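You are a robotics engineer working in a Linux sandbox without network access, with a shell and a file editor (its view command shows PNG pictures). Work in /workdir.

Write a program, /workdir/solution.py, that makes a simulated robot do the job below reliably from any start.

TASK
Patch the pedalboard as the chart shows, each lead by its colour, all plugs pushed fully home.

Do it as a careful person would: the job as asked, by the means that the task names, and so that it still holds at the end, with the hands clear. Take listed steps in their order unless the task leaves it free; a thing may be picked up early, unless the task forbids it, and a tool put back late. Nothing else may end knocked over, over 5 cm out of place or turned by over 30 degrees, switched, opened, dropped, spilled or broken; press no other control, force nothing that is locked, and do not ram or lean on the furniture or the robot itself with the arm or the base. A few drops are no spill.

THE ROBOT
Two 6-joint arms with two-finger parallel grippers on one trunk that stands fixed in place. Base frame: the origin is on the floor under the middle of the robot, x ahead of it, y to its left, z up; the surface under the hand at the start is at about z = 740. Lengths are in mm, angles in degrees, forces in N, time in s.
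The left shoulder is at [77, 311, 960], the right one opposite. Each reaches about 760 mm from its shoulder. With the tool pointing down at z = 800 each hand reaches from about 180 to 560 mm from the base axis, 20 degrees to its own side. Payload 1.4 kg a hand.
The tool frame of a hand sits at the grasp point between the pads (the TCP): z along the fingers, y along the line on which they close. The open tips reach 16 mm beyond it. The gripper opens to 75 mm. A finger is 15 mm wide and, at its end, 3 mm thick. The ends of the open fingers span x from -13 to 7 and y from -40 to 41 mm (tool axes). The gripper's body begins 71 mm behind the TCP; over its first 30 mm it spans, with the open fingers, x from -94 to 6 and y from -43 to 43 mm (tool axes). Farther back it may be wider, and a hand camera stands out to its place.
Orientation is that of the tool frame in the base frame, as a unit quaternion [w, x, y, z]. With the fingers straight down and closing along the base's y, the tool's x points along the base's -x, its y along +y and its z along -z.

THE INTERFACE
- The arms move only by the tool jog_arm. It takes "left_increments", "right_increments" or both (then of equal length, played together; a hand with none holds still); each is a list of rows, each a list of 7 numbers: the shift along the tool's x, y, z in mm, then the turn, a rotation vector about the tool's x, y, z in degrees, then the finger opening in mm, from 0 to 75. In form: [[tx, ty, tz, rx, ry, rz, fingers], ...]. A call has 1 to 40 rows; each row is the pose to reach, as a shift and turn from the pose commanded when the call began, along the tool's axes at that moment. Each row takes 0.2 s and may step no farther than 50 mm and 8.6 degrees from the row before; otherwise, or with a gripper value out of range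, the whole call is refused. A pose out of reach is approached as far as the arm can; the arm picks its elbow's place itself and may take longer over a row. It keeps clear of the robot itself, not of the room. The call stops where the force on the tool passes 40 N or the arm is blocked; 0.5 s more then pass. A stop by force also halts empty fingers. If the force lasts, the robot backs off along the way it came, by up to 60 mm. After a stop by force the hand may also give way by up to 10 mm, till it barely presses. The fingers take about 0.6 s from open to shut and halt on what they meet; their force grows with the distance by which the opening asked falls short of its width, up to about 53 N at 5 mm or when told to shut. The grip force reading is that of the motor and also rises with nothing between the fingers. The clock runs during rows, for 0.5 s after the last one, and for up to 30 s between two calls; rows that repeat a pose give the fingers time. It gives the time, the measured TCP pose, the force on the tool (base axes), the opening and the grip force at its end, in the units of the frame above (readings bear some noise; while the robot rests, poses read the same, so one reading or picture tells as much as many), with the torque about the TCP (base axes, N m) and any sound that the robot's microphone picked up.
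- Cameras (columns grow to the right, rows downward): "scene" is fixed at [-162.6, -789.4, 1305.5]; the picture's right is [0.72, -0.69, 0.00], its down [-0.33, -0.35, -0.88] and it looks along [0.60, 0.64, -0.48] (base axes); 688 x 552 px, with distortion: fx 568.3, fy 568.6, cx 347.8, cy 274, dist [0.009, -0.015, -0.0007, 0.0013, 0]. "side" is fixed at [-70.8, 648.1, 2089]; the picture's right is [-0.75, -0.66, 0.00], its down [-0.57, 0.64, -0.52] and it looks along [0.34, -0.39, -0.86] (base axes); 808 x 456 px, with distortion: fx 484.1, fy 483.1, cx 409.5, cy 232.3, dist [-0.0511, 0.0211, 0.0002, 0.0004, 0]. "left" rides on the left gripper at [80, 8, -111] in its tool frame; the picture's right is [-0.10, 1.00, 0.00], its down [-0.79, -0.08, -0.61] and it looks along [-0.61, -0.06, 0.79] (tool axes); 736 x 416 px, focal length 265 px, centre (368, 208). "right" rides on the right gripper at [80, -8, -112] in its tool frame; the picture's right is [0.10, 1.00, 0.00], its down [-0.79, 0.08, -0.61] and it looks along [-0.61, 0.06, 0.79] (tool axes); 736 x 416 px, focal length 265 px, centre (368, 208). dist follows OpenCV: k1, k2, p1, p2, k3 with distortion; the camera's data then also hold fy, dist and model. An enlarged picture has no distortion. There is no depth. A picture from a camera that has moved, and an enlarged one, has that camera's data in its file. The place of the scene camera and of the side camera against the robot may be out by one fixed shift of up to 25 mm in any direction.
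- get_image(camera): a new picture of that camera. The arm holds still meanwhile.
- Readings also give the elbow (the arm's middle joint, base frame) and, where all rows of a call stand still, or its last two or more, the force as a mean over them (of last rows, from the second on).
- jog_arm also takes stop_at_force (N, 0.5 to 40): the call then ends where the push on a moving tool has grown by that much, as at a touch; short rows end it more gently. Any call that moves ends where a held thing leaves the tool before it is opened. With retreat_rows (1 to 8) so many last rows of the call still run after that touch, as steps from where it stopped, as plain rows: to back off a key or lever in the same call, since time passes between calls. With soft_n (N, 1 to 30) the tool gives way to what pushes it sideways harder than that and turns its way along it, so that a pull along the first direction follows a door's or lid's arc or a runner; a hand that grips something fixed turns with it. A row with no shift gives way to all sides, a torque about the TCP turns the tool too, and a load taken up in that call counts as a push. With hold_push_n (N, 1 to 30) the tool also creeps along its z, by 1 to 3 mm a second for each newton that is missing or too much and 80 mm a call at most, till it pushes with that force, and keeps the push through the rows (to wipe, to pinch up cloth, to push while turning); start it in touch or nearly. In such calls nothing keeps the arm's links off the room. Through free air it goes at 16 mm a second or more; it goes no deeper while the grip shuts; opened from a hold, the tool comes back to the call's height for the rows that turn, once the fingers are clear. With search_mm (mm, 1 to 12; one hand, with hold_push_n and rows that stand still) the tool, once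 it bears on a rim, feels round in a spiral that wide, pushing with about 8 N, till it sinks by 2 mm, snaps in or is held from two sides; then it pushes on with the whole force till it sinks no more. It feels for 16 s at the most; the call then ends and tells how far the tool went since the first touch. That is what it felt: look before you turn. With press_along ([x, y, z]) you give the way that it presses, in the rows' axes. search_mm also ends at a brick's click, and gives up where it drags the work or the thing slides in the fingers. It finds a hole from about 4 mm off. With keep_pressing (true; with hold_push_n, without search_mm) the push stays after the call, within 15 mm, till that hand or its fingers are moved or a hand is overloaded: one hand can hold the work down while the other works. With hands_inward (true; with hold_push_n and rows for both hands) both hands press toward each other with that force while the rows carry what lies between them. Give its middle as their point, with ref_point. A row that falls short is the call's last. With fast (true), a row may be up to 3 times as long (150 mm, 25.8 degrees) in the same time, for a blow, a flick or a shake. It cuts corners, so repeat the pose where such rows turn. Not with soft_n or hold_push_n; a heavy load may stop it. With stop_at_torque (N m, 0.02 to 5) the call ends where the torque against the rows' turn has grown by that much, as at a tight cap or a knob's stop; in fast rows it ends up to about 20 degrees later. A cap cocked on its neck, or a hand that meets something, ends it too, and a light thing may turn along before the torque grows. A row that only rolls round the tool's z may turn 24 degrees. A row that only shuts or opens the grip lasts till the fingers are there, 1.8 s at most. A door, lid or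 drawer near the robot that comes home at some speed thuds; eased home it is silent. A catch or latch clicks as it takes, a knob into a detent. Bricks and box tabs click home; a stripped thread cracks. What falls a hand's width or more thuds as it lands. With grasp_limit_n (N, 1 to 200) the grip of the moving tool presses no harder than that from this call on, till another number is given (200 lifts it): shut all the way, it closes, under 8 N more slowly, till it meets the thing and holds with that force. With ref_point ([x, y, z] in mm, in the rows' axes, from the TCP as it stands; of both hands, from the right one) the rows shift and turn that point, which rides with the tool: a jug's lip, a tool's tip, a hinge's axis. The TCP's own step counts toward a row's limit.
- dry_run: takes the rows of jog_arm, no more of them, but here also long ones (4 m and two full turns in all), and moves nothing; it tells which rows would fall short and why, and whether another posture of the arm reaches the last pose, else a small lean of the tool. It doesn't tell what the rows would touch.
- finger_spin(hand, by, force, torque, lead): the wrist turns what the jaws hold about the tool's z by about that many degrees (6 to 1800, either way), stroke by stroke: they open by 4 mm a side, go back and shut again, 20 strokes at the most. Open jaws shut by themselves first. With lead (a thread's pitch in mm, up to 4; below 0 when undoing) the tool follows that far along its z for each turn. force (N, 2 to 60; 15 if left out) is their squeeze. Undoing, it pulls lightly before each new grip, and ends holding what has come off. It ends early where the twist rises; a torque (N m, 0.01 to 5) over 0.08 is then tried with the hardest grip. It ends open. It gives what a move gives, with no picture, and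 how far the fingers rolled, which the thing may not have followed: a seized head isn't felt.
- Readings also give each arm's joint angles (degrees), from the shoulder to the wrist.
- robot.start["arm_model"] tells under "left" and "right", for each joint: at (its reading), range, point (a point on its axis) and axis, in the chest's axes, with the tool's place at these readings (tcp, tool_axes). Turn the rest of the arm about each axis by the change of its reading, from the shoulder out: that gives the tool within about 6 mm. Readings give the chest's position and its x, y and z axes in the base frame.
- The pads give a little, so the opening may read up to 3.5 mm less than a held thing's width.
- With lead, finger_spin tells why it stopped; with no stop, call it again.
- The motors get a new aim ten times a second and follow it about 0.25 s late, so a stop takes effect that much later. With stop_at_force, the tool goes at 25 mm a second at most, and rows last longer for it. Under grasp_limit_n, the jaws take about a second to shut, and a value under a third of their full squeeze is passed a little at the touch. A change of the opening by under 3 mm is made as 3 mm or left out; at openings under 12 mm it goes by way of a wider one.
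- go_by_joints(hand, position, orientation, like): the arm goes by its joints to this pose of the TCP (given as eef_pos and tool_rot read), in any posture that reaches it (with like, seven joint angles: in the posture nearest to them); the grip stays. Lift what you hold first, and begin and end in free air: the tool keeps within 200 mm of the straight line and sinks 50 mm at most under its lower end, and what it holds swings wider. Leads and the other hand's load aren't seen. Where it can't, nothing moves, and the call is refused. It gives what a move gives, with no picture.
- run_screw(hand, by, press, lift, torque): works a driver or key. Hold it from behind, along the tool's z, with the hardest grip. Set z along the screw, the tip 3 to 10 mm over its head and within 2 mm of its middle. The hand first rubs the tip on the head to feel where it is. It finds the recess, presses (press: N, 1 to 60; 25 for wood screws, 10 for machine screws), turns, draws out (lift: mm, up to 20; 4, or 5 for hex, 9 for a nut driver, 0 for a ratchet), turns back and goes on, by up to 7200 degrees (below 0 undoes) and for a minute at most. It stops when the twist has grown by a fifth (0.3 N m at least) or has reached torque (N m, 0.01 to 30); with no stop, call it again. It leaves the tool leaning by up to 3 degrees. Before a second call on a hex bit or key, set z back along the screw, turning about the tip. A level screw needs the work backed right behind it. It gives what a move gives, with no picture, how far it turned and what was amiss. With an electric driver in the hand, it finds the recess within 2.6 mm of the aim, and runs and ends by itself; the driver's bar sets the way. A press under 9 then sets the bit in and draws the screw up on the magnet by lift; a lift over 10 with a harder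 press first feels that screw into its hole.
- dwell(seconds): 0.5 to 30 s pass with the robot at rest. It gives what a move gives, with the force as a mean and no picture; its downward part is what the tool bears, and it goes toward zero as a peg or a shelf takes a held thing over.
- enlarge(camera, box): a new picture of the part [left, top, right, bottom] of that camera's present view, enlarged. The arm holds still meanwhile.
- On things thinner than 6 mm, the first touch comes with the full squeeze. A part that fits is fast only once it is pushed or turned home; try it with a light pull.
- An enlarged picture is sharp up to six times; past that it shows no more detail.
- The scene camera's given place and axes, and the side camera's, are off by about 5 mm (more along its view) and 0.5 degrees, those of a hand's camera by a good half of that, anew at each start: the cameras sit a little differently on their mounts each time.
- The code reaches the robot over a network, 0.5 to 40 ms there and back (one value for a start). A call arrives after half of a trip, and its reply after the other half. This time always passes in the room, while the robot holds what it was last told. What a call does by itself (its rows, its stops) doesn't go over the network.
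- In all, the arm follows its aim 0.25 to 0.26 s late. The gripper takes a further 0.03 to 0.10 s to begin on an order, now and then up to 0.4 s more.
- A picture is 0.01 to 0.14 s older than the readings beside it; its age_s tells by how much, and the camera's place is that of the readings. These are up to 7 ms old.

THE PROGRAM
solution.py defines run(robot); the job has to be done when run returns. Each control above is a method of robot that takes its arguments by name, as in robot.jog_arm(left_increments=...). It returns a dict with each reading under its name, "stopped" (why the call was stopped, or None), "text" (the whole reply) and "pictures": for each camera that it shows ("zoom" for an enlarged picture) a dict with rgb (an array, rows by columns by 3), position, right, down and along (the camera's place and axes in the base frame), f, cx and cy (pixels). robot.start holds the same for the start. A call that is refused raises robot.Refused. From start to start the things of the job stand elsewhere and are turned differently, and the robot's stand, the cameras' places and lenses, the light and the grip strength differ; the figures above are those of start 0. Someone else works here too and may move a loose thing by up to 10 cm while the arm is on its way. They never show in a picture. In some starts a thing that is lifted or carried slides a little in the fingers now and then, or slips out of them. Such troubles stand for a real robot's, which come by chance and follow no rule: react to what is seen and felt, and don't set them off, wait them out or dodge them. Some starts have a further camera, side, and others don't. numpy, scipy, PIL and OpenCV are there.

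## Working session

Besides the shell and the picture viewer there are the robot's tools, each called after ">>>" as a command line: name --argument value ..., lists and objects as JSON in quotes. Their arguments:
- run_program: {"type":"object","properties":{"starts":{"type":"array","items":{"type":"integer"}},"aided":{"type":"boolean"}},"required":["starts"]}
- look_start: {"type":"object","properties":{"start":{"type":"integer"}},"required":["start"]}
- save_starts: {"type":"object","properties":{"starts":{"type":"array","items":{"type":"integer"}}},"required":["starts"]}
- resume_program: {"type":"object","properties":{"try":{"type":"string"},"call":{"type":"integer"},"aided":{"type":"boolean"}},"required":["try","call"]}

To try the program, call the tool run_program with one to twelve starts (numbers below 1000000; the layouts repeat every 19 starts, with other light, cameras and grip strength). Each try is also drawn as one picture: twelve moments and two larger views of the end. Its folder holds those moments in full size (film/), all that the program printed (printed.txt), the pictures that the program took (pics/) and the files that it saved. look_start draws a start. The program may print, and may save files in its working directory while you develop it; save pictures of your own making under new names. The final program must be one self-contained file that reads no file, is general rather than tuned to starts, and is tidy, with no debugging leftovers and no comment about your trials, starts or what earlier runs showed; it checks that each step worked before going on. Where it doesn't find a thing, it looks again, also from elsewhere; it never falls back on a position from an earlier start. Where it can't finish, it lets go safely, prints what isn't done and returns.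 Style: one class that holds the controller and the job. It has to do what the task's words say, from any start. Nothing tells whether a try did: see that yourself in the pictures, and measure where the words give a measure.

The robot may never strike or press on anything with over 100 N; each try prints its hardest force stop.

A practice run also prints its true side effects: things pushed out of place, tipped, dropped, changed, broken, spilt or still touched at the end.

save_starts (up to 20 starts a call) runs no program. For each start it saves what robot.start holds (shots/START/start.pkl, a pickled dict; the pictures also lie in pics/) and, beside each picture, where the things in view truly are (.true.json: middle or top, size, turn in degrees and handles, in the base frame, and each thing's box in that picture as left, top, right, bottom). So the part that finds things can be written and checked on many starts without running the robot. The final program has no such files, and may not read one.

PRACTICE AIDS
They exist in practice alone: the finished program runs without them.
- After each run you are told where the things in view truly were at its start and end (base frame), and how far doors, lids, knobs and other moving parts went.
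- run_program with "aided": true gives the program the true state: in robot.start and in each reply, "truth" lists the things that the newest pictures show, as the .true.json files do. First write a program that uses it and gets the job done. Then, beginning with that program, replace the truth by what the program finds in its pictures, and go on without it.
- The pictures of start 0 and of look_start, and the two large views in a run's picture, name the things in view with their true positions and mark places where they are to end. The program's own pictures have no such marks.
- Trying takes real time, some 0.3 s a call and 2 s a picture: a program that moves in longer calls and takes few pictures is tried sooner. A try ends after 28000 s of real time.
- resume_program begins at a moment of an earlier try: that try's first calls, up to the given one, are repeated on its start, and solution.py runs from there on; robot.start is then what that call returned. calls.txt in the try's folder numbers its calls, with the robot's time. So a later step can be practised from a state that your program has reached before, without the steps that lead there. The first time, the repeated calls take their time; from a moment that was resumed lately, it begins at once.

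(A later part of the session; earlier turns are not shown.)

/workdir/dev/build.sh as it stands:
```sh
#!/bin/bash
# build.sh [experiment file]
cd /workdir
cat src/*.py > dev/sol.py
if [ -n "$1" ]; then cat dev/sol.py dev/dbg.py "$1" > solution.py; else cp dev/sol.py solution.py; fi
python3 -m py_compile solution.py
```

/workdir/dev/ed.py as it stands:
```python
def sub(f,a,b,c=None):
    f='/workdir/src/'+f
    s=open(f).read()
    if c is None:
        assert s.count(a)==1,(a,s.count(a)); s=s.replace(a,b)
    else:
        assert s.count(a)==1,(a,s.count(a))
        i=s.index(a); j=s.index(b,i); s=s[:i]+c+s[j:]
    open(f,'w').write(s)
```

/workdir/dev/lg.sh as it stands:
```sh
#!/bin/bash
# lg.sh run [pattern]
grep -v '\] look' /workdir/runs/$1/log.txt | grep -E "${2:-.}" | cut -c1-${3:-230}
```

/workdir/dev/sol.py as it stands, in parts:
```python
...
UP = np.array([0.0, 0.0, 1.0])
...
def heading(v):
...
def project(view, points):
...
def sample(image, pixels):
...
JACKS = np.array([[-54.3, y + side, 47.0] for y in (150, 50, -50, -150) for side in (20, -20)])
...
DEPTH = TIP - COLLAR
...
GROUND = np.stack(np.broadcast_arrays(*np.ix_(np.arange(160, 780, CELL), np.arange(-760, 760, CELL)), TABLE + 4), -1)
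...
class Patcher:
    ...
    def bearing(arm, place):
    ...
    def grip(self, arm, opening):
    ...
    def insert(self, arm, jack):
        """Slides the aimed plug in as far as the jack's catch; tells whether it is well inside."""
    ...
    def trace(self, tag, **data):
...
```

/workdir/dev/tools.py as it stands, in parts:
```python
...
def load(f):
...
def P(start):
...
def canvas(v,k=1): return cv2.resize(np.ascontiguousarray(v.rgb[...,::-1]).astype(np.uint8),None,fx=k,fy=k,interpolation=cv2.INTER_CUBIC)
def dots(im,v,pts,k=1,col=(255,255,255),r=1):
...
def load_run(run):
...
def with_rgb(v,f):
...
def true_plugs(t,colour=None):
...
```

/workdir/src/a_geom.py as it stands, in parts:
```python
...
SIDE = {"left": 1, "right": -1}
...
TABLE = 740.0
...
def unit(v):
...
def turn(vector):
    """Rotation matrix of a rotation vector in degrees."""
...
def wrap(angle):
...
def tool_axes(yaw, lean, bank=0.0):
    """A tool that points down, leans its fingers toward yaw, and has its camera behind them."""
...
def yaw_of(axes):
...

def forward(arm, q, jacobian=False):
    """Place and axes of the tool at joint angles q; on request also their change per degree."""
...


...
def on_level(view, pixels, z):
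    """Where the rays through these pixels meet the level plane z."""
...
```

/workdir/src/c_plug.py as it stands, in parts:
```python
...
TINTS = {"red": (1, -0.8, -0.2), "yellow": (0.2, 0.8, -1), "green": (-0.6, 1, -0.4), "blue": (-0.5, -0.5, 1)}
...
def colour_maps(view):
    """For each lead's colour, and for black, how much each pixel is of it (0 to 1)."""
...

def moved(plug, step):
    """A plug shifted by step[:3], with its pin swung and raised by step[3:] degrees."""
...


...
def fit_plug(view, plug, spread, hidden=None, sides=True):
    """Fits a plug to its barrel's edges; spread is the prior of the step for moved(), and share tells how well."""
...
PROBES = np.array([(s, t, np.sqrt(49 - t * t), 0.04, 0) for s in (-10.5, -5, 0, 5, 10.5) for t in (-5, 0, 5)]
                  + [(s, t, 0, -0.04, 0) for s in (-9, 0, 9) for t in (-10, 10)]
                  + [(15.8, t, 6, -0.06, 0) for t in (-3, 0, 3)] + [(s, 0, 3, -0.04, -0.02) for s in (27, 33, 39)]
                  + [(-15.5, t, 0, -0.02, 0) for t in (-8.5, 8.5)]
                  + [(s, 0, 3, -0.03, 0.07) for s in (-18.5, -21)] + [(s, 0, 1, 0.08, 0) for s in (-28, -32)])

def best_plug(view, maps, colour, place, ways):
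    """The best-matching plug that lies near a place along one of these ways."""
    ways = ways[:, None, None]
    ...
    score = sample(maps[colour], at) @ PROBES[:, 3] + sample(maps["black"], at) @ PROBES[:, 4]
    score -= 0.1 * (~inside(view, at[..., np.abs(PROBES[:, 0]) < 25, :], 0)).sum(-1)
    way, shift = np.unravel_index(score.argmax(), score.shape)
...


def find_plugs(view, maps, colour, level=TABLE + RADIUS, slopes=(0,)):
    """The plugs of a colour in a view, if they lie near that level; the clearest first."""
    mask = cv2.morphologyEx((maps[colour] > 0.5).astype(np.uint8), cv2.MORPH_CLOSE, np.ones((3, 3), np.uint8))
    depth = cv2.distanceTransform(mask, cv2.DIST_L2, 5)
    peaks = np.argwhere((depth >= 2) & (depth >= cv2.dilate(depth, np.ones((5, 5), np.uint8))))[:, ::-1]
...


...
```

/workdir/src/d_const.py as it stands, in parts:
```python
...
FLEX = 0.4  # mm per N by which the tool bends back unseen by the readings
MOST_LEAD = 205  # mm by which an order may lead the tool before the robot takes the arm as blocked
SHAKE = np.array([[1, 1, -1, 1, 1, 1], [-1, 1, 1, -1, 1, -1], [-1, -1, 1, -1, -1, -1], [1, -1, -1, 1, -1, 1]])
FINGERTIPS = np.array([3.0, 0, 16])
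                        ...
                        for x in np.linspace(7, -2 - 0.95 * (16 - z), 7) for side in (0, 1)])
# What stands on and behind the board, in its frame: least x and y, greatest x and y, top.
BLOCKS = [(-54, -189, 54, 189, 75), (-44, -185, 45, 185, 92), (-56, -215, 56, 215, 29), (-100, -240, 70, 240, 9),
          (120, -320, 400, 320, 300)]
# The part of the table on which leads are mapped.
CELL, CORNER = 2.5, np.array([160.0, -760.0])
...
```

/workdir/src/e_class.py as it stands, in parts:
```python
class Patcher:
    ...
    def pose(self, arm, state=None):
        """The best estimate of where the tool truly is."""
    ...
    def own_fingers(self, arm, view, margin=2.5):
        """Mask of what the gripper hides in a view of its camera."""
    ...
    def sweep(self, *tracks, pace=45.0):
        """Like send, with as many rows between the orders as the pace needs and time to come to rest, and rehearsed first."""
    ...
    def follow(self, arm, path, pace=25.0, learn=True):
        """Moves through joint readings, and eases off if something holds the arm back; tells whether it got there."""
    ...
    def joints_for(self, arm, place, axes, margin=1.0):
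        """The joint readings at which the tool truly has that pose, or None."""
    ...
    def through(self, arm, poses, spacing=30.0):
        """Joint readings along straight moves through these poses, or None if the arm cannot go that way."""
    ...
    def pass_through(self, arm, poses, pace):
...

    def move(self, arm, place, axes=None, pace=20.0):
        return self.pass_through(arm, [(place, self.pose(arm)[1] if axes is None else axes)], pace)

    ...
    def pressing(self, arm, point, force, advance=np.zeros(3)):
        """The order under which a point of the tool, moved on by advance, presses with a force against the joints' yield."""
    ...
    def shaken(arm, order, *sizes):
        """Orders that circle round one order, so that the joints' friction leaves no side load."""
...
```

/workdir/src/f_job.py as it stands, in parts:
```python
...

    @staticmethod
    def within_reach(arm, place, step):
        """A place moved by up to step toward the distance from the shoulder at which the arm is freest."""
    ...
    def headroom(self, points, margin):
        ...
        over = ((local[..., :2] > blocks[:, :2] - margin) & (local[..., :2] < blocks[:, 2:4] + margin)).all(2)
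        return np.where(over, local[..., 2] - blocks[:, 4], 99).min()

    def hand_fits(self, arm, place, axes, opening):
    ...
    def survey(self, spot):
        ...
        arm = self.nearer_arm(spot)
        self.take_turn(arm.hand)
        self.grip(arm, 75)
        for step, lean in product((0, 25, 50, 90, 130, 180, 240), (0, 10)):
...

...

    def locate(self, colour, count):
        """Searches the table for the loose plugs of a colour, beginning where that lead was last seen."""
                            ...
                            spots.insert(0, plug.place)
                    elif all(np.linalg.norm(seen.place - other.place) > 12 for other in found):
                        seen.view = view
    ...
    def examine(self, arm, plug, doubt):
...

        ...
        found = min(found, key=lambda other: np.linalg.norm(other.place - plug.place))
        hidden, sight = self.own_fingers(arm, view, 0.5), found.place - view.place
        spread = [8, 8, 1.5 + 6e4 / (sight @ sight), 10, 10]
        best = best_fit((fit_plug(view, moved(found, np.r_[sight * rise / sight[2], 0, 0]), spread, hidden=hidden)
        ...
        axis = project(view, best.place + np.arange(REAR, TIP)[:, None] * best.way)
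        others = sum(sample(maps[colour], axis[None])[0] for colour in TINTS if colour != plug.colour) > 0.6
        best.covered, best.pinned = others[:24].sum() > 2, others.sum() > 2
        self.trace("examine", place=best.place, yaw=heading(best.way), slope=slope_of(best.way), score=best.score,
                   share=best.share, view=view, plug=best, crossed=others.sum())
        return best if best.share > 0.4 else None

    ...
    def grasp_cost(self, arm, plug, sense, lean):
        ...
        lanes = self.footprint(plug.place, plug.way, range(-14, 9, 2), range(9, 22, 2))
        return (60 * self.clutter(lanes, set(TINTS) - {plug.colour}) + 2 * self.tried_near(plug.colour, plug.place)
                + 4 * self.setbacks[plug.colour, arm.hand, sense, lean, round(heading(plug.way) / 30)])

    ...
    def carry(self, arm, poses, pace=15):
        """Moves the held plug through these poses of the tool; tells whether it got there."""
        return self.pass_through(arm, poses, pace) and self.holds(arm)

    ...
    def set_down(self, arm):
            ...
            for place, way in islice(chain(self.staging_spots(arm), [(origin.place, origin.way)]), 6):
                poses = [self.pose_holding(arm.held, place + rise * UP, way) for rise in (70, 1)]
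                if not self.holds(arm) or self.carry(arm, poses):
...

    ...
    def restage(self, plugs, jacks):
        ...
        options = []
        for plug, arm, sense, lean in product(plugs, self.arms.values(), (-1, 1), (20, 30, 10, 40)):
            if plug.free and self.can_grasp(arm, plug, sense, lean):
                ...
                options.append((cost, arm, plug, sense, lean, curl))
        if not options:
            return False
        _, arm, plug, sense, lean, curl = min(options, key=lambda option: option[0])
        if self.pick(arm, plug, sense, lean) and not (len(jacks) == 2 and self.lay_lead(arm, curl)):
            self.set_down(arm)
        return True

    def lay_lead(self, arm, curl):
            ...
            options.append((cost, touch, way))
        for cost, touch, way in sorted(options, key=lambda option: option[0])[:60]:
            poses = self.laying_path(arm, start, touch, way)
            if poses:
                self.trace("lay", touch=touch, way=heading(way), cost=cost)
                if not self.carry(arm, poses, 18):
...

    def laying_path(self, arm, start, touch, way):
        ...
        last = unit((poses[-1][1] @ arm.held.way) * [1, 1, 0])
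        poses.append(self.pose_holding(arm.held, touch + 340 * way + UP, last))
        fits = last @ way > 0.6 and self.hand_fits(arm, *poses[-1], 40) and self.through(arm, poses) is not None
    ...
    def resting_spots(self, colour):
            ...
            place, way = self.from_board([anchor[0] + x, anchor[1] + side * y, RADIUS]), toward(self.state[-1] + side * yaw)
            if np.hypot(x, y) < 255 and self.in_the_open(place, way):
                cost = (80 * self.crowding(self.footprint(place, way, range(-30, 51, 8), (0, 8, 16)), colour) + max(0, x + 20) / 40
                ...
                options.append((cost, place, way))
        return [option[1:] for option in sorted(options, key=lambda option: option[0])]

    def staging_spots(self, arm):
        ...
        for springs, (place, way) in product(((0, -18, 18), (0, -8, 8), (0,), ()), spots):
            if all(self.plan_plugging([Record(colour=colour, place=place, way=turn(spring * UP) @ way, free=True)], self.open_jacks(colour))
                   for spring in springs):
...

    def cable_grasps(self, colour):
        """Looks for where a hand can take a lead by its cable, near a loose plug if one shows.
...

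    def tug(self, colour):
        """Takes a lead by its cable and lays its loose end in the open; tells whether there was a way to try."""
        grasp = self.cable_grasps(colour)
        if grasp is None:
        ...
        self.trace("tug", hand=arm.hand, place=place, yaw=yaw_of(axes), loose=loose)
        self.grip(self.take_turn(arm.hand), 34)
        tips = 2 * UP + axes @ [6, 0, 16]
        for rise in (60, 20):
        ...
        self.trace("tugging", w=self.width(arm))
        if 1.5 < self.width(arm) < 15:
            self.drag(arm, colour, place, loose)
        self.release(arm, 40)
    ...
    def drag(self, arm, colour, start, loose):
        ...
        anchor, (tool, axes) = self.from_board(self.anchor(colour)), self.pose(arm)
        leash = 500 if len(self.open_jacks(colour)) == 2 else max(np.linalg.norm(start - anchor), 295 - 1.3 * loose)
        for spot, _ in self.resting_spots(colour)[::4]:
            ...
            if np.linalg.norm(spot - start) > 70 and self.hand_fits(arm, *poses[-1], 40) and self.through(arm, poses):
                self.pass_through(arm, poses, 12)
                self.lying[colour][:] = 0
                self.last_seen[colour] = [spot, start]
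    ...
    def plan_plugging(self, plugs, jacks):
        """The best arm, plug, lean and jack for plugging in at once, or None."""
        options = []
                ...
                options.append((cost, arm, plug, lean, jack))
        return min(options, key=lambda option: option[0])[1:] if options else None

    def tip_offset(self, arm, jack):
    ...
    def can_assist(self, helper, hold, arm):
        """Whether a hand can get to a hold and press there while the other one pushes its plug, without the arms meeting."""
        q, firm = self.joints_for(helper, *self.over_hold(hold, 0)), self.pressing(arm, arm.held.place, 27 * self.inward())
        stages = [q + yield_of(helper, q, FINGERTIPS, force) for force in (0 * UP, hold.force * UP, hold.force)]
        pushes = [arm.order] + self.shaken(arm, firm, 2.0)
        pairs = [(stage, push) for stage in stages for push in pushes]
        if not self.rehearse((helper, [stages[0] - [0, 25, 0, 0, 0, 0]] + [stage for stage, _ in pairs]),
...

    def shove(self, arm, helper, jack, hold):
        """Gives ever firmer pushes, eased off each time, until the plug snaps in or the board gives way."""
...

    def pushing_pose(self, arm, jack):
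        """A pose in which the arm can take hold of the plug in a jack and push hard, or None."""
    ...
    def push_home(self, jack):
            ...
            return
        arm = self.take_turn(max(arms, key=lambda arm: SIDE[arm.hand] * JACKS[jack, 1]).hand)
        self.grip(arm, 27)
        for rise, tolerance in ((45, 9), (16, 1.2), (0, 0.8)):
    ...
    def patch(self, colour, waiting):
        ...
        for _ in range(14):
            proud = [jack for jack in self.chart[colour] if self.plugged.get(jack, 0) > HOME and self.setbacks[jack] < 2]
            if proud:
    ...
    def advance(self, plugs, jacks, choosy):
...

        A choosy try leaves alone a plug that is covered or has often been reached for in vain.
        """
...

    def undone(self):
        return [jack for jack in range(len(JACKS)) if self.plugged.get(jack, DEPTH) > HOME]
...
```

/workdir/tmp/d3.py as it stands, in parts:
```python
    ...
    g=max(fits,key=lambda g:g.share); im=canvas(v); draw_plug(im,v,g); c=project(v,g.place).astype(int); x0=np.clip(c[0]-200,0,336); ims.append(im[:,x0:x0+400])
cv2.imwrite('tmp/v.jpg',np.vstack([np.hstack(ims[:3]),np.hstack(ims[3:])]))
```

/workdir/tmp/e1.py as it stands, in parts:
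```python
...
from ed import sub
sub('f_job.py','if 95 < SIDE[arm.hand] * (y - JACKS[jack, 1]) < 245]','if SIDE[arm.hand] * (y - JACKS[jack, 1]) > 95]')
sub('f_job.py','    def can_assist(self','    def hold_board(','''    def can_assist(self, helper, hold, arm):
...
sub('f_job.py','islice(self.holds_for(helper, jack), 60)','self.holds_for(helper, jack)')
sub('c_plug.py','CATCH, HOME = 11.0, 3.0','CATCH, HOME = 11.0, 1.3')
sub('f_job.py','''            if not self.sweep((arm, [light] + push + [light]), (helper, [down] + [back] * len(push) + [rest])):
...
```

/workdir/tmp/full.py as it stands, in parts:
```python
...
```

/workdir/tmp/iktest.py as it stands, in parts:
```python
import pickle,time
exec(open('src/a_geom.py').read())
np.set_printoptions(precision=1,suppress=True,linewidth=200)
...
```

```bash
cd /workdir && dev/lg.sh 034_start2 . 260 | awk -F'[][]' '$2>=958 && $2<=1005' | grep -v TRUE | grep -v -E "settle|board step"; python3 - <<'E'
import sys; sys.path.insert(0,'dev')
from tools import *
p=P(2); a=p.arms['right']; print(a.limits, a.points[0])
E
```

```text
[958] inspect jack=7 gap=0.81 share=0.87 place=[-18.61  -0.19   0.1 ] way=[1.   0.   0.02]
[958] SNAP locate {'colour': 'green'}
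[967] examine place=[ 246.25 -214.36  747.52] yaw=-153.6 slope=0.45 score=0.81 share=0.46 crossed=0
[967] located colour=green plugs=[(array([ 246., -214.,  748.]), -154)] over={'yellow'}
[975] tug hand=right place=[ 233.33 -108.67  744.  ] yaw=-234.19 loose=112.69
[981] rehearsal text=right hand would fall short: row 2.. (row 2: the arm would meet the robot's body; short by 10.0 mm and 0.0 degrees; no clear posture reaches the last pose from here; it does with the tool turned by [2 count=4
[982] rehearsal text=right hand would fall short: row 29.. (row 29: the arm would meet the robot's body; short by 2.0 mm and 4.0 degrees; no clear posture reaches the last pose from here; it does with the tool turned by [ count=32
[983] rehearsal text=right hand would fall short: row 33.. (row 33: the arm would meet the robot's body; short by 10.0 mm and 3.0 degrees; no clear posture reaches the last pose from here; it does with the tool turned by  count=34
[984] rehearsal text=right hand would fall short: row 35.. (row 35: the arm would meet the robot's body; short by 3.0 mm and 0.0 degrees; no clear posture reaches the last pose from here; it does with the tool turned by [ count=36
[985] rehearsal text=right hand would fall short: row 13 (row 13: the arm would meet the robot's body; short by 32.0 mm and 7.0 degrees; no clear posture reaches the last pose from here; it does with the tool turned by [2 count=13
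[985] no way start=[ 232.4  -106.01  819.61] stop=[ 225.36 -111.29  778.9 ]
[985] SNAP locate {'colour': 'green'}
[991] examine place=[ 243.35 -220.42  748.22] yaw=-153.21 slope=1.33 score=0.9 share=0.83 crossed=0
[991] located colour=green plugs=[(array([ 243., -220.,  748.]), -153)] over={'yellow'}
[995] tug hand=right place=[ 231.36 -105.91  744.  ] yaw=-244.04 loose=115.37
[1001] rehearsal text=right hand would fall short: row 2.. (row 2: the arm would meet the robot's body; short by 8.0 mm and 0.0 degrees; no clear posture reaches the last pose from here; it does with the tool turned by [5. count=4
[1002] rehearsal text=right hand would fall short: row 26.. (row 26: the arm would meet the robot's body; short by 2.0 mm and 4.0 degrees; no clear posture reaches the last pose from here; it does with the tool turned by [ count=28
[1003] rehearsal text=right hand would fall short: row 30 (row 30: the arm would meet the robot's body; short by 22.0 mm and 0.0 degrees; no clear posture reaches the last pose from here; it does with the tool turned by [- count=30
[1004] rehearsal text=right hand would fall short: row 32 (row 32: the arm would meet the robot's body; short by 23.0 mm and 0.0 degrees; no clear posture reaches the last pose from here; it does with the tool turned by [- count=32
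[1005] rehearsal text=right hand would fall short: row 13 (row 13: the arm would meet the robot's body; short by 29.0 mm and 6.0 degrees; no clear posture reaches the last pose from here; it does with the tool turned by [5 count=13
[1005] no way start=[ 231.26 -103.53  817.81] stop=[ 223.51 -106.91  778.9 ]
[1005] SNAP locate {'colour': 'green'}
[[-148.  173.]
 [ -88.  118.]
 [   2.  175.]
 [ -88.   88.]
 [   2.  178.]
 [-118.  118.]] [  59.84 -299.91  919.2 ]
```

```bash
cd /workdir && cat runs/03[2-4]_*/log.txt | grep -o -E "\(row [0-9]+: [^;]*;" | sed -E 's/row [0-9]+//' | sort | uniq -c | sort -rn | head -20; grep -h rehearsal runs/034_start9/log.txt | head -5 | cut -c1-300; grep -c rehearsal runs/034*/log.txt
```

```text
   1308 (: the arm would meet the other arm;
    300 (: the arm would meet the robot's body;
     18 (: joint 6 at its end (1 is at the shoulder);
      1 (: the arm can't take that pose from this posture;
[249] rehearsal text=left hand would fall short: row 9.. (row 9: the arm would meet the other arm; short by 22.0 mm and 4.0 degrees; another posture of the arm reaches the last pose)
[250] rehearsal text=left hand would fall short: row 3.. (row 3: the arm would meet the other arm; short by 171.0 mm and 33.0 degrees; another posture of the arm reaches the last pose)
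[251] rehearsal text=left hand would fall short: row 3.. (row 3: the arm would meet the other arm; short by 81.0 mm and 16.0 degrees; another posture of the arm reaches the last pose)
[252] rehearsal text=left hand would fall short: row 3.. (row 3: the arm would meet the other arm; short by 94.0 mm and 19.0 degrees; another posture of the arm reaches the last pose)
[253] rehearsal text=left hand would fall short: row 3.. (row 3: the arm would meet the other arm; short by 172.0 mm and 33.0 degrees; another posture of the arm reaches the last pose)
runs/034_start1/log.txt:1
runs/034_start10/log.txt:0
runs/034_start11/log.txt:94
runs/034_start13/log.txt:192
runs/034_start16/log.txt:55
runs/034_start17/log.txt:55
runs/034_start2/log.txt:70
runs/034_start4/log.txt:5
runs/034_start5/log.txt:38
runs/034_start6/log.txt:52
runs/034_start8/log.txt:201
runs/034_start9/log.txt:89
```

```bash
cd /workdir && python3 - <<'E'
import sys; sys.path.insert(0,'dev')
from tools import *
rows=[]
for r in sorted(glob.glob('runs/034_*')):
    tr=pickle.load(open(r+'/trace.pkl','rb')); cur=[]
    for t in tr:
        if t['tag']=='shove':
            cur.append(t)
            if 'snap' in t['heard'] or len(cur)==26:
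                eff=[x['n']+x['b'][0] for x in cur]
                rows.append((eff[-1],max(eff[:-1] or [0]),'snap' in t['heard'],t['n'],t['b'][0],r[8:],t['hand'][0],t['jack'],t['y'][3].round(1)))
                cur=[]
        elif t['tag']=='inspect': cur=[]
e=np.array([r[0] for r in rows if r[2]]); print(len(e),np.percentile(e,[0,10,25,50,75,90,100]))
m=np.array([r[1] for r in rows]); print(np.percentile(m,[0,10,25,50,75,90,100]))
for r in sorted(rows,key=lambda r:-r[1])[:14]: print(r)
E
```

```text
83 [12.  17.  20.5 22.5 24.5 25.9 30.5]
[ 0.  19.  21.5 23.  24.5 27.5 32. ]
(np.float64(32.0), np.float64(32.0), False, 26.0, np.float64(6.0), '_start9', 'r', 5, np.float64(-27.9))
(np.float64(26.0), np.float64(30.5), True, 26.0, np.float64(0.0), '_start9', 'r', 5, np.float64(-27.9))
(np.float64(27.5), np.float64(29.5), True, 24.5, np.float64(3.0), '_start16', 'l', 0, np.float64(-21.2))
(np.float64(30.5), np.float64(29.5), True, 24.5, np.float64(6.0), '_start5', 'l', 2, np.float64(-22.5))
(np.float64(23.0), np.float64(29.0), False, 26.0, np.float64(-3.0), '_start8', 'l', 2, np.float64(-23.2))
(np.float64(23.0), np.float64(28.5), True, 23.0, np.float64(0.0), '_start1', 'r', 7, np.float64(-29.4))
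(np.float64(29.0), np.float64(28.5), True, 23.0, np.float64(6.0), '_start4', 'l', 1, np.float64(-29.8))
(np.float64(26.5), np.float64(28.0), True, 23.5, np.float64(3.0), '_start13', 'r', 5, np.float64(-25.3))
(np.float64(22.0), np.float64(27.5), True, 22.0, np.float64(0.0), '_start11', 'r', 6, np.float64(-18.2))
(np.float64(19.5), np.float64(27.5), True, 22.5, np.float64(-3.0), '_start9', 'r', 7, np.float64(-28.8))
(np.float64(17.0), np.float64(26.5), True, 23.0, np.float64(-6.0), '_start11', 'r', 5, np.float64(-14.7))
(np.float64(24.0), np.float64(26.0), True, 24.0, np.float64(0.0), '_start17', 'r', 5, np.float64(-23.1))
(np.float64(14.0), np.float64(25.5), True, 20.0, np.float64(-6.0), '_start17', 'l', 1, np.float64(-16.0))
(np.float64(15.5), np.float64(25.5), True, 21.5, np.float64(-6.0), '_start2', 'l', 1, np.float64(-25.9))
```

```bash
cd /workdir && python3 - <<'E'
import sys; sys.path.insert(0,'dev')
from ed import sub
# chart zone
sub('d_const.py','''# What stands on and behind the board''','''# The part of the table''','''# What stands on the board, in its frame: least x and y, greatest x and y, top.
BLOCKS = [(-54, -189, 54, 189, 75), (-44, -185, 45, 185, 92), (-56, -215, 56, 215, 29), (-100, -240, 70, 240, 9)]
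FAR = 625  # the hands stay short of this x, since the chart stands behind it
''')
sub('f_job.py','''        return np.where(over, local[..., 2] - blocks[:, 4], 99).min()
''','''        return np.where(over, local[..., 2] - blocks[:, 4], 99).min() if points[:, 0].max() + margin < FAR else -99
''')
# shove
sub('d_const.py','''SHAKE = np''','''# Ever firmer pushes: N, and the degrees by which the wrist's softest joint leads on top of that.
SHOVES = [(18, 3), (19, 4), (20, 5), (21, 6), (22, 7), (23, 8), (23, 9), (23, 10), (24, 10)]
SHAKE = np''')
sub('f_job.py','''        q, firm = self.joints_for(helper, *self.over_hold(hold, 0)), self.pressing(arm, arm.held.place, 27 * self.inward())
''','''        q = self.joints_for(helper, *self.over_hold(hold, 0))
''')
sub('f_job.py','''        pushes = [arm.order] + self.shaken(arm, firm, 2.0)
''','''        pushes = [arm.order] + self.firm_push(arm, *SHOVES[-1])
''')
sub('f_job.py','''    def shove(self, arm, helper, jack, hold):''','''    def pushing_pose(''','''    def firm_push(self, arm, newtons, extra):
        """Orders that push the held plug along the jacks, with a shake that works it through the joints' friction."""
        way = self.inward()
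        firm = self.pressing(arm, arm.held.place, newtons * way, way)
        firm[3] += extra * np.sign(firm[3] - arm.q[3])
        return [firm, *(firm + arm.friction * SHAKE * [1, 1, 1, 0.5, 0.5, 0.5]), firm]

    def shove(self, arm, helper, jack, hold):
        """Gives ever firmer pushes, eased off each time, until the plug snaps in or the board gives way."""
        self.push(arm, 8)
        for newtons, extra in SHOVES:
            light, push = self.pressing(arm, arm.held.place, 8 * self.inward(), self.inward()), self.firm_push(arm, newtons, extra)
            rest, down, back = (self.pressing(helper, FINGERTIPS, force) for force in (-6 * UP, hold * UP, hold))
            self.sweep((arm, [light] + push + [light]), (helper, [down] + [back] * len(push) + [rest]))
            self.trace("shove", n=newtons + extra, heard=self.heard, off=self.tip_offset(arm, jack), jack=jack, helper=self.on_board(self.pose(helper)[0]))
            if "snap" in self.heard or self.tip_offset(arm, jack)[0] - 8 * FLEX > DEPTH + 3:
                break
        self.push(arm, 0)

''')
# towing
sub('e_class.py','''    def move(self, arm, place, axes=None, pace=20.0):''','''    def tow(self, arm, poses, pace):
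        """Like pass_through, but in short calls, so that a cable that is caught holds the arm back before it drags anything."""
        path, count = self.through(arm, poses, 0.9 * pace), round(32 / pace)
        return path is not None and all(any(self.follow(arm, path[n:n + count], pace) for _ in range(2))
                                        for n in range(0, len(path), count))

    def move(self, arm, place, axes=None, pace=20.0):''')
sub('f_job.py','''        return self.pass_through(arm, poses, pace) and self.holds(arm)''','''        return self.tow(arm, poses, pace) and self.holds(arm)''')
# set down from a little higher
sub('f_job.py','''for rise in (70, 1)]''','''for rise in (70, 5)]''')
sub('f_job.py','''touch + 340 * way + UP, last)''','''touch + 340 * way + 5 * UP, last)''')
E
grep -n "headroom(" src/*.py
```

```text
src/f_job.py:65:    def headroom(self, points, margin):
src/f_job.py:76:        return (self.headroom(place + fingers @ axes.T, 1) > -5 and self.headroom(place + PALM @ axes.T, 10) > 10
src/f_job.py:77:                and self.headroom(camera[None], 28) > 6 and camera[2] > TABLE + 12)
src/f_job.py:94:        return place[0] > 240 and self.headroom(ground, 2) >= 0
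src/f_job.py:387:            if min(end[0], x) < 235 or max(abs(touch[1]), abs(end[1])) > 620 or self.headroom(ends - RADIUS * UP, 8) < 0:
```

```bash
cd /workdir && python3 - <<'E'
import sys; sys.path.insert(0,'dev')
from ed import sub
sub('d_const.py','''FAR = 625  # the hands stay short of this x, since the chart stands behind it
''','''FAR = 630  # the chart leans back from somewhere behind this x
''')
sub('f_job.py','''        return np.where(over, local[..., 2] - blocks[:, 4], 99).min() if points[:, 0].max() + margin < FAR else -99
''','''        return min(np.where(over, local[..., 2] - blocks[:, 4], 99).min(), (2 * (FAR - points[:, 0]) + local[:, 0, 2]).min())
''')
sub('e_class.py','''    def tow(self, arm, poses, pace):''','''    def move(self''','''    def tow(self, arm, poses, pace):
        """Like pass_through, but in short calls, so that a cable that is caught holds the arm back before it drags anything."""
        path, count, width = self.through(arm, poses, 0.9 * pace), round(32 / pace), self.width(arm)
        return path is not None and all(self.follow(arm, path[n:n + count], pace) and self.width(arm) > 0.6 * width
                                        for n in range(0, len(path), count))

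''')
# occlusion by other leads
sub('c_plug.py','''def moved(plug, step):''','''def other_leads(maps, colour):
    return np.minimum(sum(maps[other] for other in TINTS if other != colour), 1)


def moved(plug, step):''')
sub('c_plug.py','''def best_plug(view, maps, colour, place, ways):
    """The best-matching plug that lies near a place along one of these ways."""''','''def best_plug(view, maps, colour, place, ways):
    """The best-matching plug that lies near a place along one of these ways; what other leads hide counts in part."""''')
sub('c_plug.py','''    score -= 0.1 * (~inside''','''    score += 0.6 * sample(maps["others"], at) @ np.maximum(PROBES[:, 3:].max(1), 0)
    score -= 0.1 * (~inside''')
sub('c_plug.py','''    mask = cv2.morphologyEx((maps[colour] > 0.5).astype(np.uint8), cv2.MORPH_CLOSE, np.ones((3, 3), np.uint8))
    depth =''','''    maps, own = dict(maps, others=other_leads(maps, colour)), (maps[colour] > 0.5).astype(np.uint8)
    bridged = cv2.morphologyEx(own, cv2.MORPH_CLOSE, np.ones((2 * int(view.f / 32) + 1,) * 2, np.uint8))
    mask = cv2.morphologyEx(own | bridged & (maps["others"] > 0.3), cv2.MORPH_CLOSE, np.ones((3, 3), np.uint8))
    depth =''')
sub('f_job.py','''        hidden, sight = self.own_fingers(arm, view, 0.5), found.place - view.place
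''','''        others, sight = (other_leads(maps, plug.colour) > 0.6).astype(np.uint8), found.place - view.place
        hidden = self.own_fingers(arm, view, 0.5) | cv2.dilate(others, np.ones((5, 5), np.uint8))
''')
sub('f_job.py','''        others = sum(sample(maps[colour], axis[None])[0] for colour in TINTS if colour != plug.colour) > 0.6
        best.covered, best.pinned = others[:24].sum() > 2, others.sum() > 2
''','''        crossed = sample(others, axis[None])[0] > 0
        best.covered, best.pinned = crossed[:24].sum() > 2, crossed.sum() > 2
''')
sub('f_job.py','''crossed=others.sum())''','''crossed=crossed.sum())''')
E
dev/build.sh; cat > tmp/ex.py <<'E'
# re-run find_plugs on the looks of runs; compare with truth
import sys; sys.path.insert(0,'dev')
from tools import *
run=sys.argv[1]; tr,pic=load_run(run)
for c in map(int,sys.argv[2].split(',')):
    t=[t for t in tr if t['tag']=='look' and t['call']==c][0]; v=with_rgb(t['view'],pic[c]); maps=colour_maps(v)
    ps=find_plugs(v,maps,sys.argv[3],747,(-12,0,12))
    others=(other_leads(maps,sys.argv[3])>.6).astype(np.uint8); hid=cv2.dilate(others,np.ones((5,5),np.uint8))
    for p in ps:
        f=fit_plug(v,p,[8,8,4,10,10],hid); print(c,p.place,round(heading(p.way)),round(p.score,2),'fit',f.place,round(heading(f.way),1),round(f.share,2))
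E
python3 tmp/ex.py 034_start13 1280,1285,1296,1307 red
```

```text
1280 [342.51 172.72 747.  ] 88 0.89 fit [341.5  175.64 748.65] 90.2 0.92
1285 [342.   177.26 747.  ] 88 0.76 fit [341.75 174.67 748.31] 89.8 0.61
1296 [341.26 176.89 746.27] 88 0.81 fit [342.15 174.8  748.56] 89.8 0.63
1307 [341.32 177.61 747.  ] 88 0.78 fit [341.76 174.92 748.71] 89.9 0.63
```

```bash
cd /workdir && cat > tmp/fp.py <<'E'
import sys; sys.path.insert(0,'dev')
from tools import *
import importlib
n=fp=0; bad=[]; old=0
P0=sol.PROBES
for r in sorted(glob.glob('runs/034_*')):
    run=r.split('/')[-1]; tr,pic=load_run(run)
    for i,t in enumerate(tr):
        if t['tag']=='look' and 'zoom' not in pic.get(t['call'],'zoom') and tr[i+1]['tag'] not in('board','guess') and t['truth']:
            v=with_rgb(t['view'],pic[t['call']]); maps=colour_maps(v)
            for c in TINTS:
                T=true_plugs(t,c)
                for p in find_plugs(v,maps,c):
                    n+=1
                    d=min([np.linalg.norm(project(v,q.centre)-project(v,p.place))*np.linalg.norm(p.place-v.place)/v.f for q in T] or [999])
                    if d>40: fp+=1; bad.append((run[4:],t['call'],c,p.place.round()[:2].tolist(),round(float(p.score),2),round(d)))
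print(n,fp); [print(b) for b in bad[:30]]
E
python3 tmp/fp.py
```

```text
1247 211
('start1', 250, 'red', [486.0, 437.0], 0.58, 59)
('start1', 1038, 'red', [482.0, 435.0], 0.63, 47)
('start11', 325, 'blue', [265.0, 107.0], 0.9, 48)
('start11', 842, 'yellow', [353.0, -91.0], 0.78, 41)
('start11', 842, 'blue', [363.0, -22.0], 0.76, 45)
('start11', 1130, 'blue', [391.0, 99.0], 0.73, 41)
('start11', 1247, 'green', [373.0, -72.0], 0.75, 40)
('start11', 1247, 'blue', [366.0, -116.0], 0.78, 47)
('start13', 497, 'yellow', [445.0, -433.0], 0.9, 54)
('start13', 497, 'yellow', [455.0, -473.0], 0.89, 54)
('start13', 497, 'green', [406.0, -536.0], 0.9, 81)
('start13', 497, 'green', [410.0, -577.0], 0.9, 87)
('start13', 540, 'green', [404.0, -534.0], 0.87, 130)
('start13', 668, 'green', [405.0, -533.0], 0.9, 126)
('start13', 796, 'green', [405.0, -535.0], 0.9, 63)
('start13', 796, 'green', [408.0, -578.0], 0.89, 60)
('start13', 1290, 'red', [400.0, 96.0], 0.6, 42)
('start13', 1301, 'red', [400.0, 96.0], 0.6, 42)
('start13', 1312, 'red', [399.0, 96.0], 0.59, 42)
('start13', 1317, 'red', [399.0, 98.0], 0.59, 42)
('start13', 1476, 'yellow', [179.0, 149.0], 0.64, 92)
('start13', 1476, 'yellow', [206.0, 290.0], 0.59, 96)
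('start13', 1476, 'yellow', [190.0, 281.0], 0.58, 112)
('start13', 1476, 'green', [186.0, 140.0], 0.58, 96)
('start13', 1581, 'green', [165.0, 357.0], 0.67, 191)
('start13', 1581, 'green', [159.0, 311.0], 0.59, 166)
('start13', 1594, 'green', [182.0, 336.0], 0.61, 160)
('start13', 1594, 'green', [174.0, 302.0], 0.6, 148)
('start13', 1594, 'green', [179.0, 360.0], 0.59, 181)
('start13', 1594, 'green', [176.0, 399.0], 0.58, 219)
```

```bash
cd /workdir && cat > tmp/fp.py <<'E'
import sys; sys.path.insert(0,'dev')
from tools import *
crops=[]; n=0; O=sol.other_leads
for r in sorted(glob.glob('runs/034_*')):
    run=r.split('/')[-1]; tr,pic=load_run(run)
    for i,t in enumerate(tr):
        if t['call']>1300 and run[4:] in('start13','start8'): break
        if t['tag']=='look' and 'zoom' not in pic.get(t['call'],'zoom') and tr[i+1]['tag'] not in('board','guess') and t['truth']:
            v=with_rgb(t['view'],pic[t['call']]); maps=colour_maps(v)
            for c in TINTS:
                sol.other_leads=O; new=find_plugs(v,maps,c)
                sol.other_leads=lambda m,c:0*m[c]; old=find_plugs(v,maps,c); n+=len(old)
                for p in new:
                    if all(np.linalg.norm(p.place-q.place)>12 for q in old):
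                        im=canvas(v,3); dots(im,v,np.array([p.place+s*p.way for s in(-14,0,14,46)]),3,(255,255,255),2)
                        x,y=(project(v,p.place)*3).astype(int); im=cv2.copyMakeBorder(im,80,80,80,80,0)[y:y+160,x:x+160].copy()
                        if im.shape[:2]==(160,160): cv2.putText(im,f'{c[0]} {p.score:.2f}',(2,14),0,.5,(255,255,255)); crops.append(im)
print(n,len(crops)); crops=crops[:48]
while len(crops)%8: crops.append(crops[0]*0)
cv2.imwrite('tmp/v.jpg',np.vstack([np.hstack(crops[i:i+8]) for i in range(0,len(crops),8)]))
E
python3 tmp/fp.py
```

```text
623 5
```

View /workdir/tmp/v.jpg

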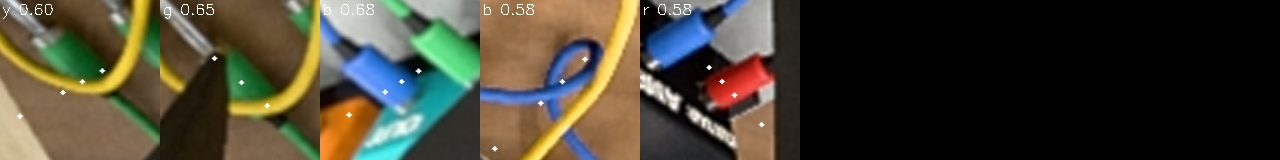

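```bash
cd /workdir && python3 - <<'E'
import sys; sys.path.insert(0,'dev')
from ed import sub
F='f_job.py'
sub(F,'''    @staticmethod
    def within_reach(''','''    def can_get_to(self, arm, place, axes):
        """Lets an arm take its turn, and tells whether it has a way to a pose."""
        return self.route(self.take_turn(arm.hand), place, axes) is not None

    @staticmethod
    def within_reach(''')
sub(F,'''(-1, 1), (20, 30, 10, 40)):''','''(-1, 1), (20, 30, 10, 40, 0, -12)):''')
sub(F,'''        if not options:
            return False
        _, arm, plug, sense, lean, curl = min(options, key=lambda option: option[0])
        if self.pick(arm, plug, sense, lean) and not (len(jacks) == 2 and self.lay_lead(arm, curl)):
            self.set_down(arm)
        return True
''','''        for arm, plug, sense, lean, curl in cheapest(options):
            if self.can_get_to(arm, *self.grasp_pose(plug, sense, lean)):
                if self.pick(arm, plug, sense, lean) and not (len(jacks) == 2 and self.lay_lead(arm, curl)):
                    self.set_down(arm)
                return True
        return False
''')
sub('a_geom.py','''def forward(arm''','''def cheapest(options):
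    """Options that begin with their cost, in the order of that and without it."""
    return [option[1:] for option in sorted(options, key=lambda option: option[0])]


def forward(arm''')
sub(F,'''        for cost, touch, way in sorted(options, key=lambda option: option[0])[:60]:''','''        for touch, way in cheapest(options)[:60]:''')
sub(F,'''way=heading(way), cost=cost)''','''way=heading(way))''')
sub(F,'''        return [option[1:] for option in sorted(options, key=lambda option: option[0])]
''','''        return cheapest(options)
''')
sub(F,'''        """The best arm, plug, lean and jack for plugging in at once, or None."""''','''        """Arms, plugs, leans and jacks for plugging in at once, the best first."""''')
sub(F,'''        return min(options, key=lambda option: option[0])[1:] if options else None
''','''        return cheapest(options)
''')
sub(F,'''        A choosy try leaves''','''    def undone(''','''        A choosy try leaves alone a plug that has been reached for in vain: once if it is covered, else three times.
        """
        for plug in plugs:
            plug.free = not choosy or self.tried_near(plug.colour, plug.place) < (1 if plug.covered else 3)
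        for arm, plug, lean, jack in self.plan_plugging(plugs, jacks):
            if self.can_get_to(arm, *self.grasp_pose(plug, 1, lean)):
                self.trace("plan", hand=arm.hand, colour=plug.colour, lean=lean, jack=jack)
                if self.pick(arm, plug, 1, lean):
                    self.plug_in(arm, jack)
                return True
        return self.restage(plugs, jacks)

''')
sub(F,'''set(TINTS) - {plug.colour}) + 2 * self.tried_near(plug.colour, plug.place)
''','''set(TINTS) - {plug.colour}) + 10 * plug.covered + 2 * self.tried_near(plug.colour, plug.place)
''')
sub(F,'''way=turn(spring * UP) @ way, free=True)]''','''way=turn(spring * UP) @ way, free=True, covered=False)]''')
sub(F,'''        self.take_turn(arm.hand)
        self.setbacks[plug.colour''','''        self.setbacks[plug.colour''')
# seated plugs are never taken for loose ones
sub(F,'''                    elif all(np.linalg.norm(seen.place - other.place) > 12 for other in found):''',
'''                    elif all(np.linalg.norm(seen.place - other.place) > 12 for other in found) and not self.seems_seated(seen):''')
sub(F,'''    def locate(self''','''    def seems_seated(self, plug):
        """Whether a plug stands like its lead's other one, which is in a jack."""
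        return len(self.open_jacks(plug.colour)) < 2 and plug.place[2] > TABLE + 32 and plug.way @ self.inward() > 0.9

    def locate(self''')
# tug
sub(F,'''    def cable_grasps(self, colour):''','''    def tug(self''','''    def cable_grasp(self, colour):
        """Looks for where a hand can take a lead by its cable, close behind a loose plug if one shows.

        Returns the arm, the place, the tool's axes and about how much cable lies between there and the plug; or None.
        """
        anchor, options = self.from_board(self.anchor(colour)), []
        arm, view, maps = self.survey(self.last_seen.get(colour, [anchor - 70 * self.inward()])[0])
        ends = self.loose_plugs(arm, view, maps, colour)
        raised = [anchor, on_level(view, project(view, anchor), TABLE)] if len(self.open_jacks(colour)) < 2 else []
        cable = GROUND[cv2.erode(self.lying[colour], np.ones((2, 2), np.uint8)) > 0.6]
        for place in cable[::max(1, len(cable) // 60)]:
            near = cable[np.linalg.norm(cable - place, axis=1) < 13]
            place, (sizes, ways) = near.mean(0), np.linalg.svd(near - near.mean(0), full_matrices=False)[1:]
            if (len(near) < 8 or sizes[1] > 0.45 * sizes[0] or any(np.linalg.norm(place - end.place) < 34 for end in ends)
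                    or any(np.linalg.norm((place - point)[:2]) < 70 for point in raised)):
                continue
            loose = min((np.linalg.norm(end.place - place) + 60 * (1 - unit(end.place - place) @ end.way) for end in ends),
                        default=max(40, 290 - np.linalg.norm(place - anchor)))
            cost = (60 * self.clutter(self.footprint(place, ways[0], range(-10, 11, 2), range(9, 20, 2)), TINTS)
                    + 60 * self.clutter(self.footprint(place, ways[0], range(-10, 11, 2), range(0, 9, 2)), set(TINTS) - {colour})
                    + loose / 20 + 3 * self.tried_near(colour, place))
            for arm, sense, lean in product(self.arms.values(), (-1, 1), (12, 30, -8)):
                axes = tool_axes(heading(sense * ways[0]), lean)
                options.append((cost + abs(lean - 12) / 20 + abs(wrap(yaw_of(axes) - self.bearing(arm, place))) / 60
                                + np.linalg.norm((place - arm.points[0])[:2]) / 200, arm, place, axes, loose))
        for arm, place, axes, loose in cheapest(options):
            tool = place - 2 * UP - axes @ [6, 0, 16]
            if (self.hand_fits(arm, tool, axes, 30) and all(self.joints_for(arm, tool + rise * UP, axes, 3) is not None for rise in (0, 60))
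                    and self.can_get_to(arm, tool, axes)):
                return arm, place, axes, loose
        return None

''')
sub(F,'''self.cable_grasps(colour)''','''self.cable_grasp(colour)''')
sub(F,'''        self.grip(self.take_turn(arm.hand), 34)
''','''        self.grip(arm, 34)
''')
sub(F,'''        if 1.5 < self.width(arm) < 15:
''','''        if 1.5 < self.width(arm) < 6:
''')
sub(F,'''max(np.linalg.norm(start - anchor), 295 - 1.3 * loose)''','''max(np.linalg.norm(start - anchor), 270 - 1.3 * loose)''')
sub(F,'''                self.pass_through(arm, poses, 12)
''','''                if not self.tow(arm, poses, 10):
                    self.tow(arm, [(tool + 15 * UP, axes)], 10)
''')
sub(F,'''np.hypot(x, y) < 255 and''','''np.hypot(x, y) < 235 and''')
# alternate arms when pushing home
sub(F,'''        arm = self.take_turn(max(arms, key=lambda arm: SIDE[arm.hand] * JACKS[jack, 1]).hand)
''','''        arms.sort(key=lambda arm: -SIDE[arm.hand] * JACKS[jack, 1])
        arm = self.take_turn(arms[(self.setbacks[jack] - 1) % len(arms)].hand)
''')
sub(F,'''self.setbacks[jack] < 2]''','''self.setbacks[jack] < 3]''')
E
grep -n "tugging w" runs/0[23]*/log.txt | sed -E 's/.*w=//' | sort -n | tr '\n' ' '; dev/build.sh tmp/full.py
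```

```text
2.2 3.6 4.6 6.7 12.5 
```

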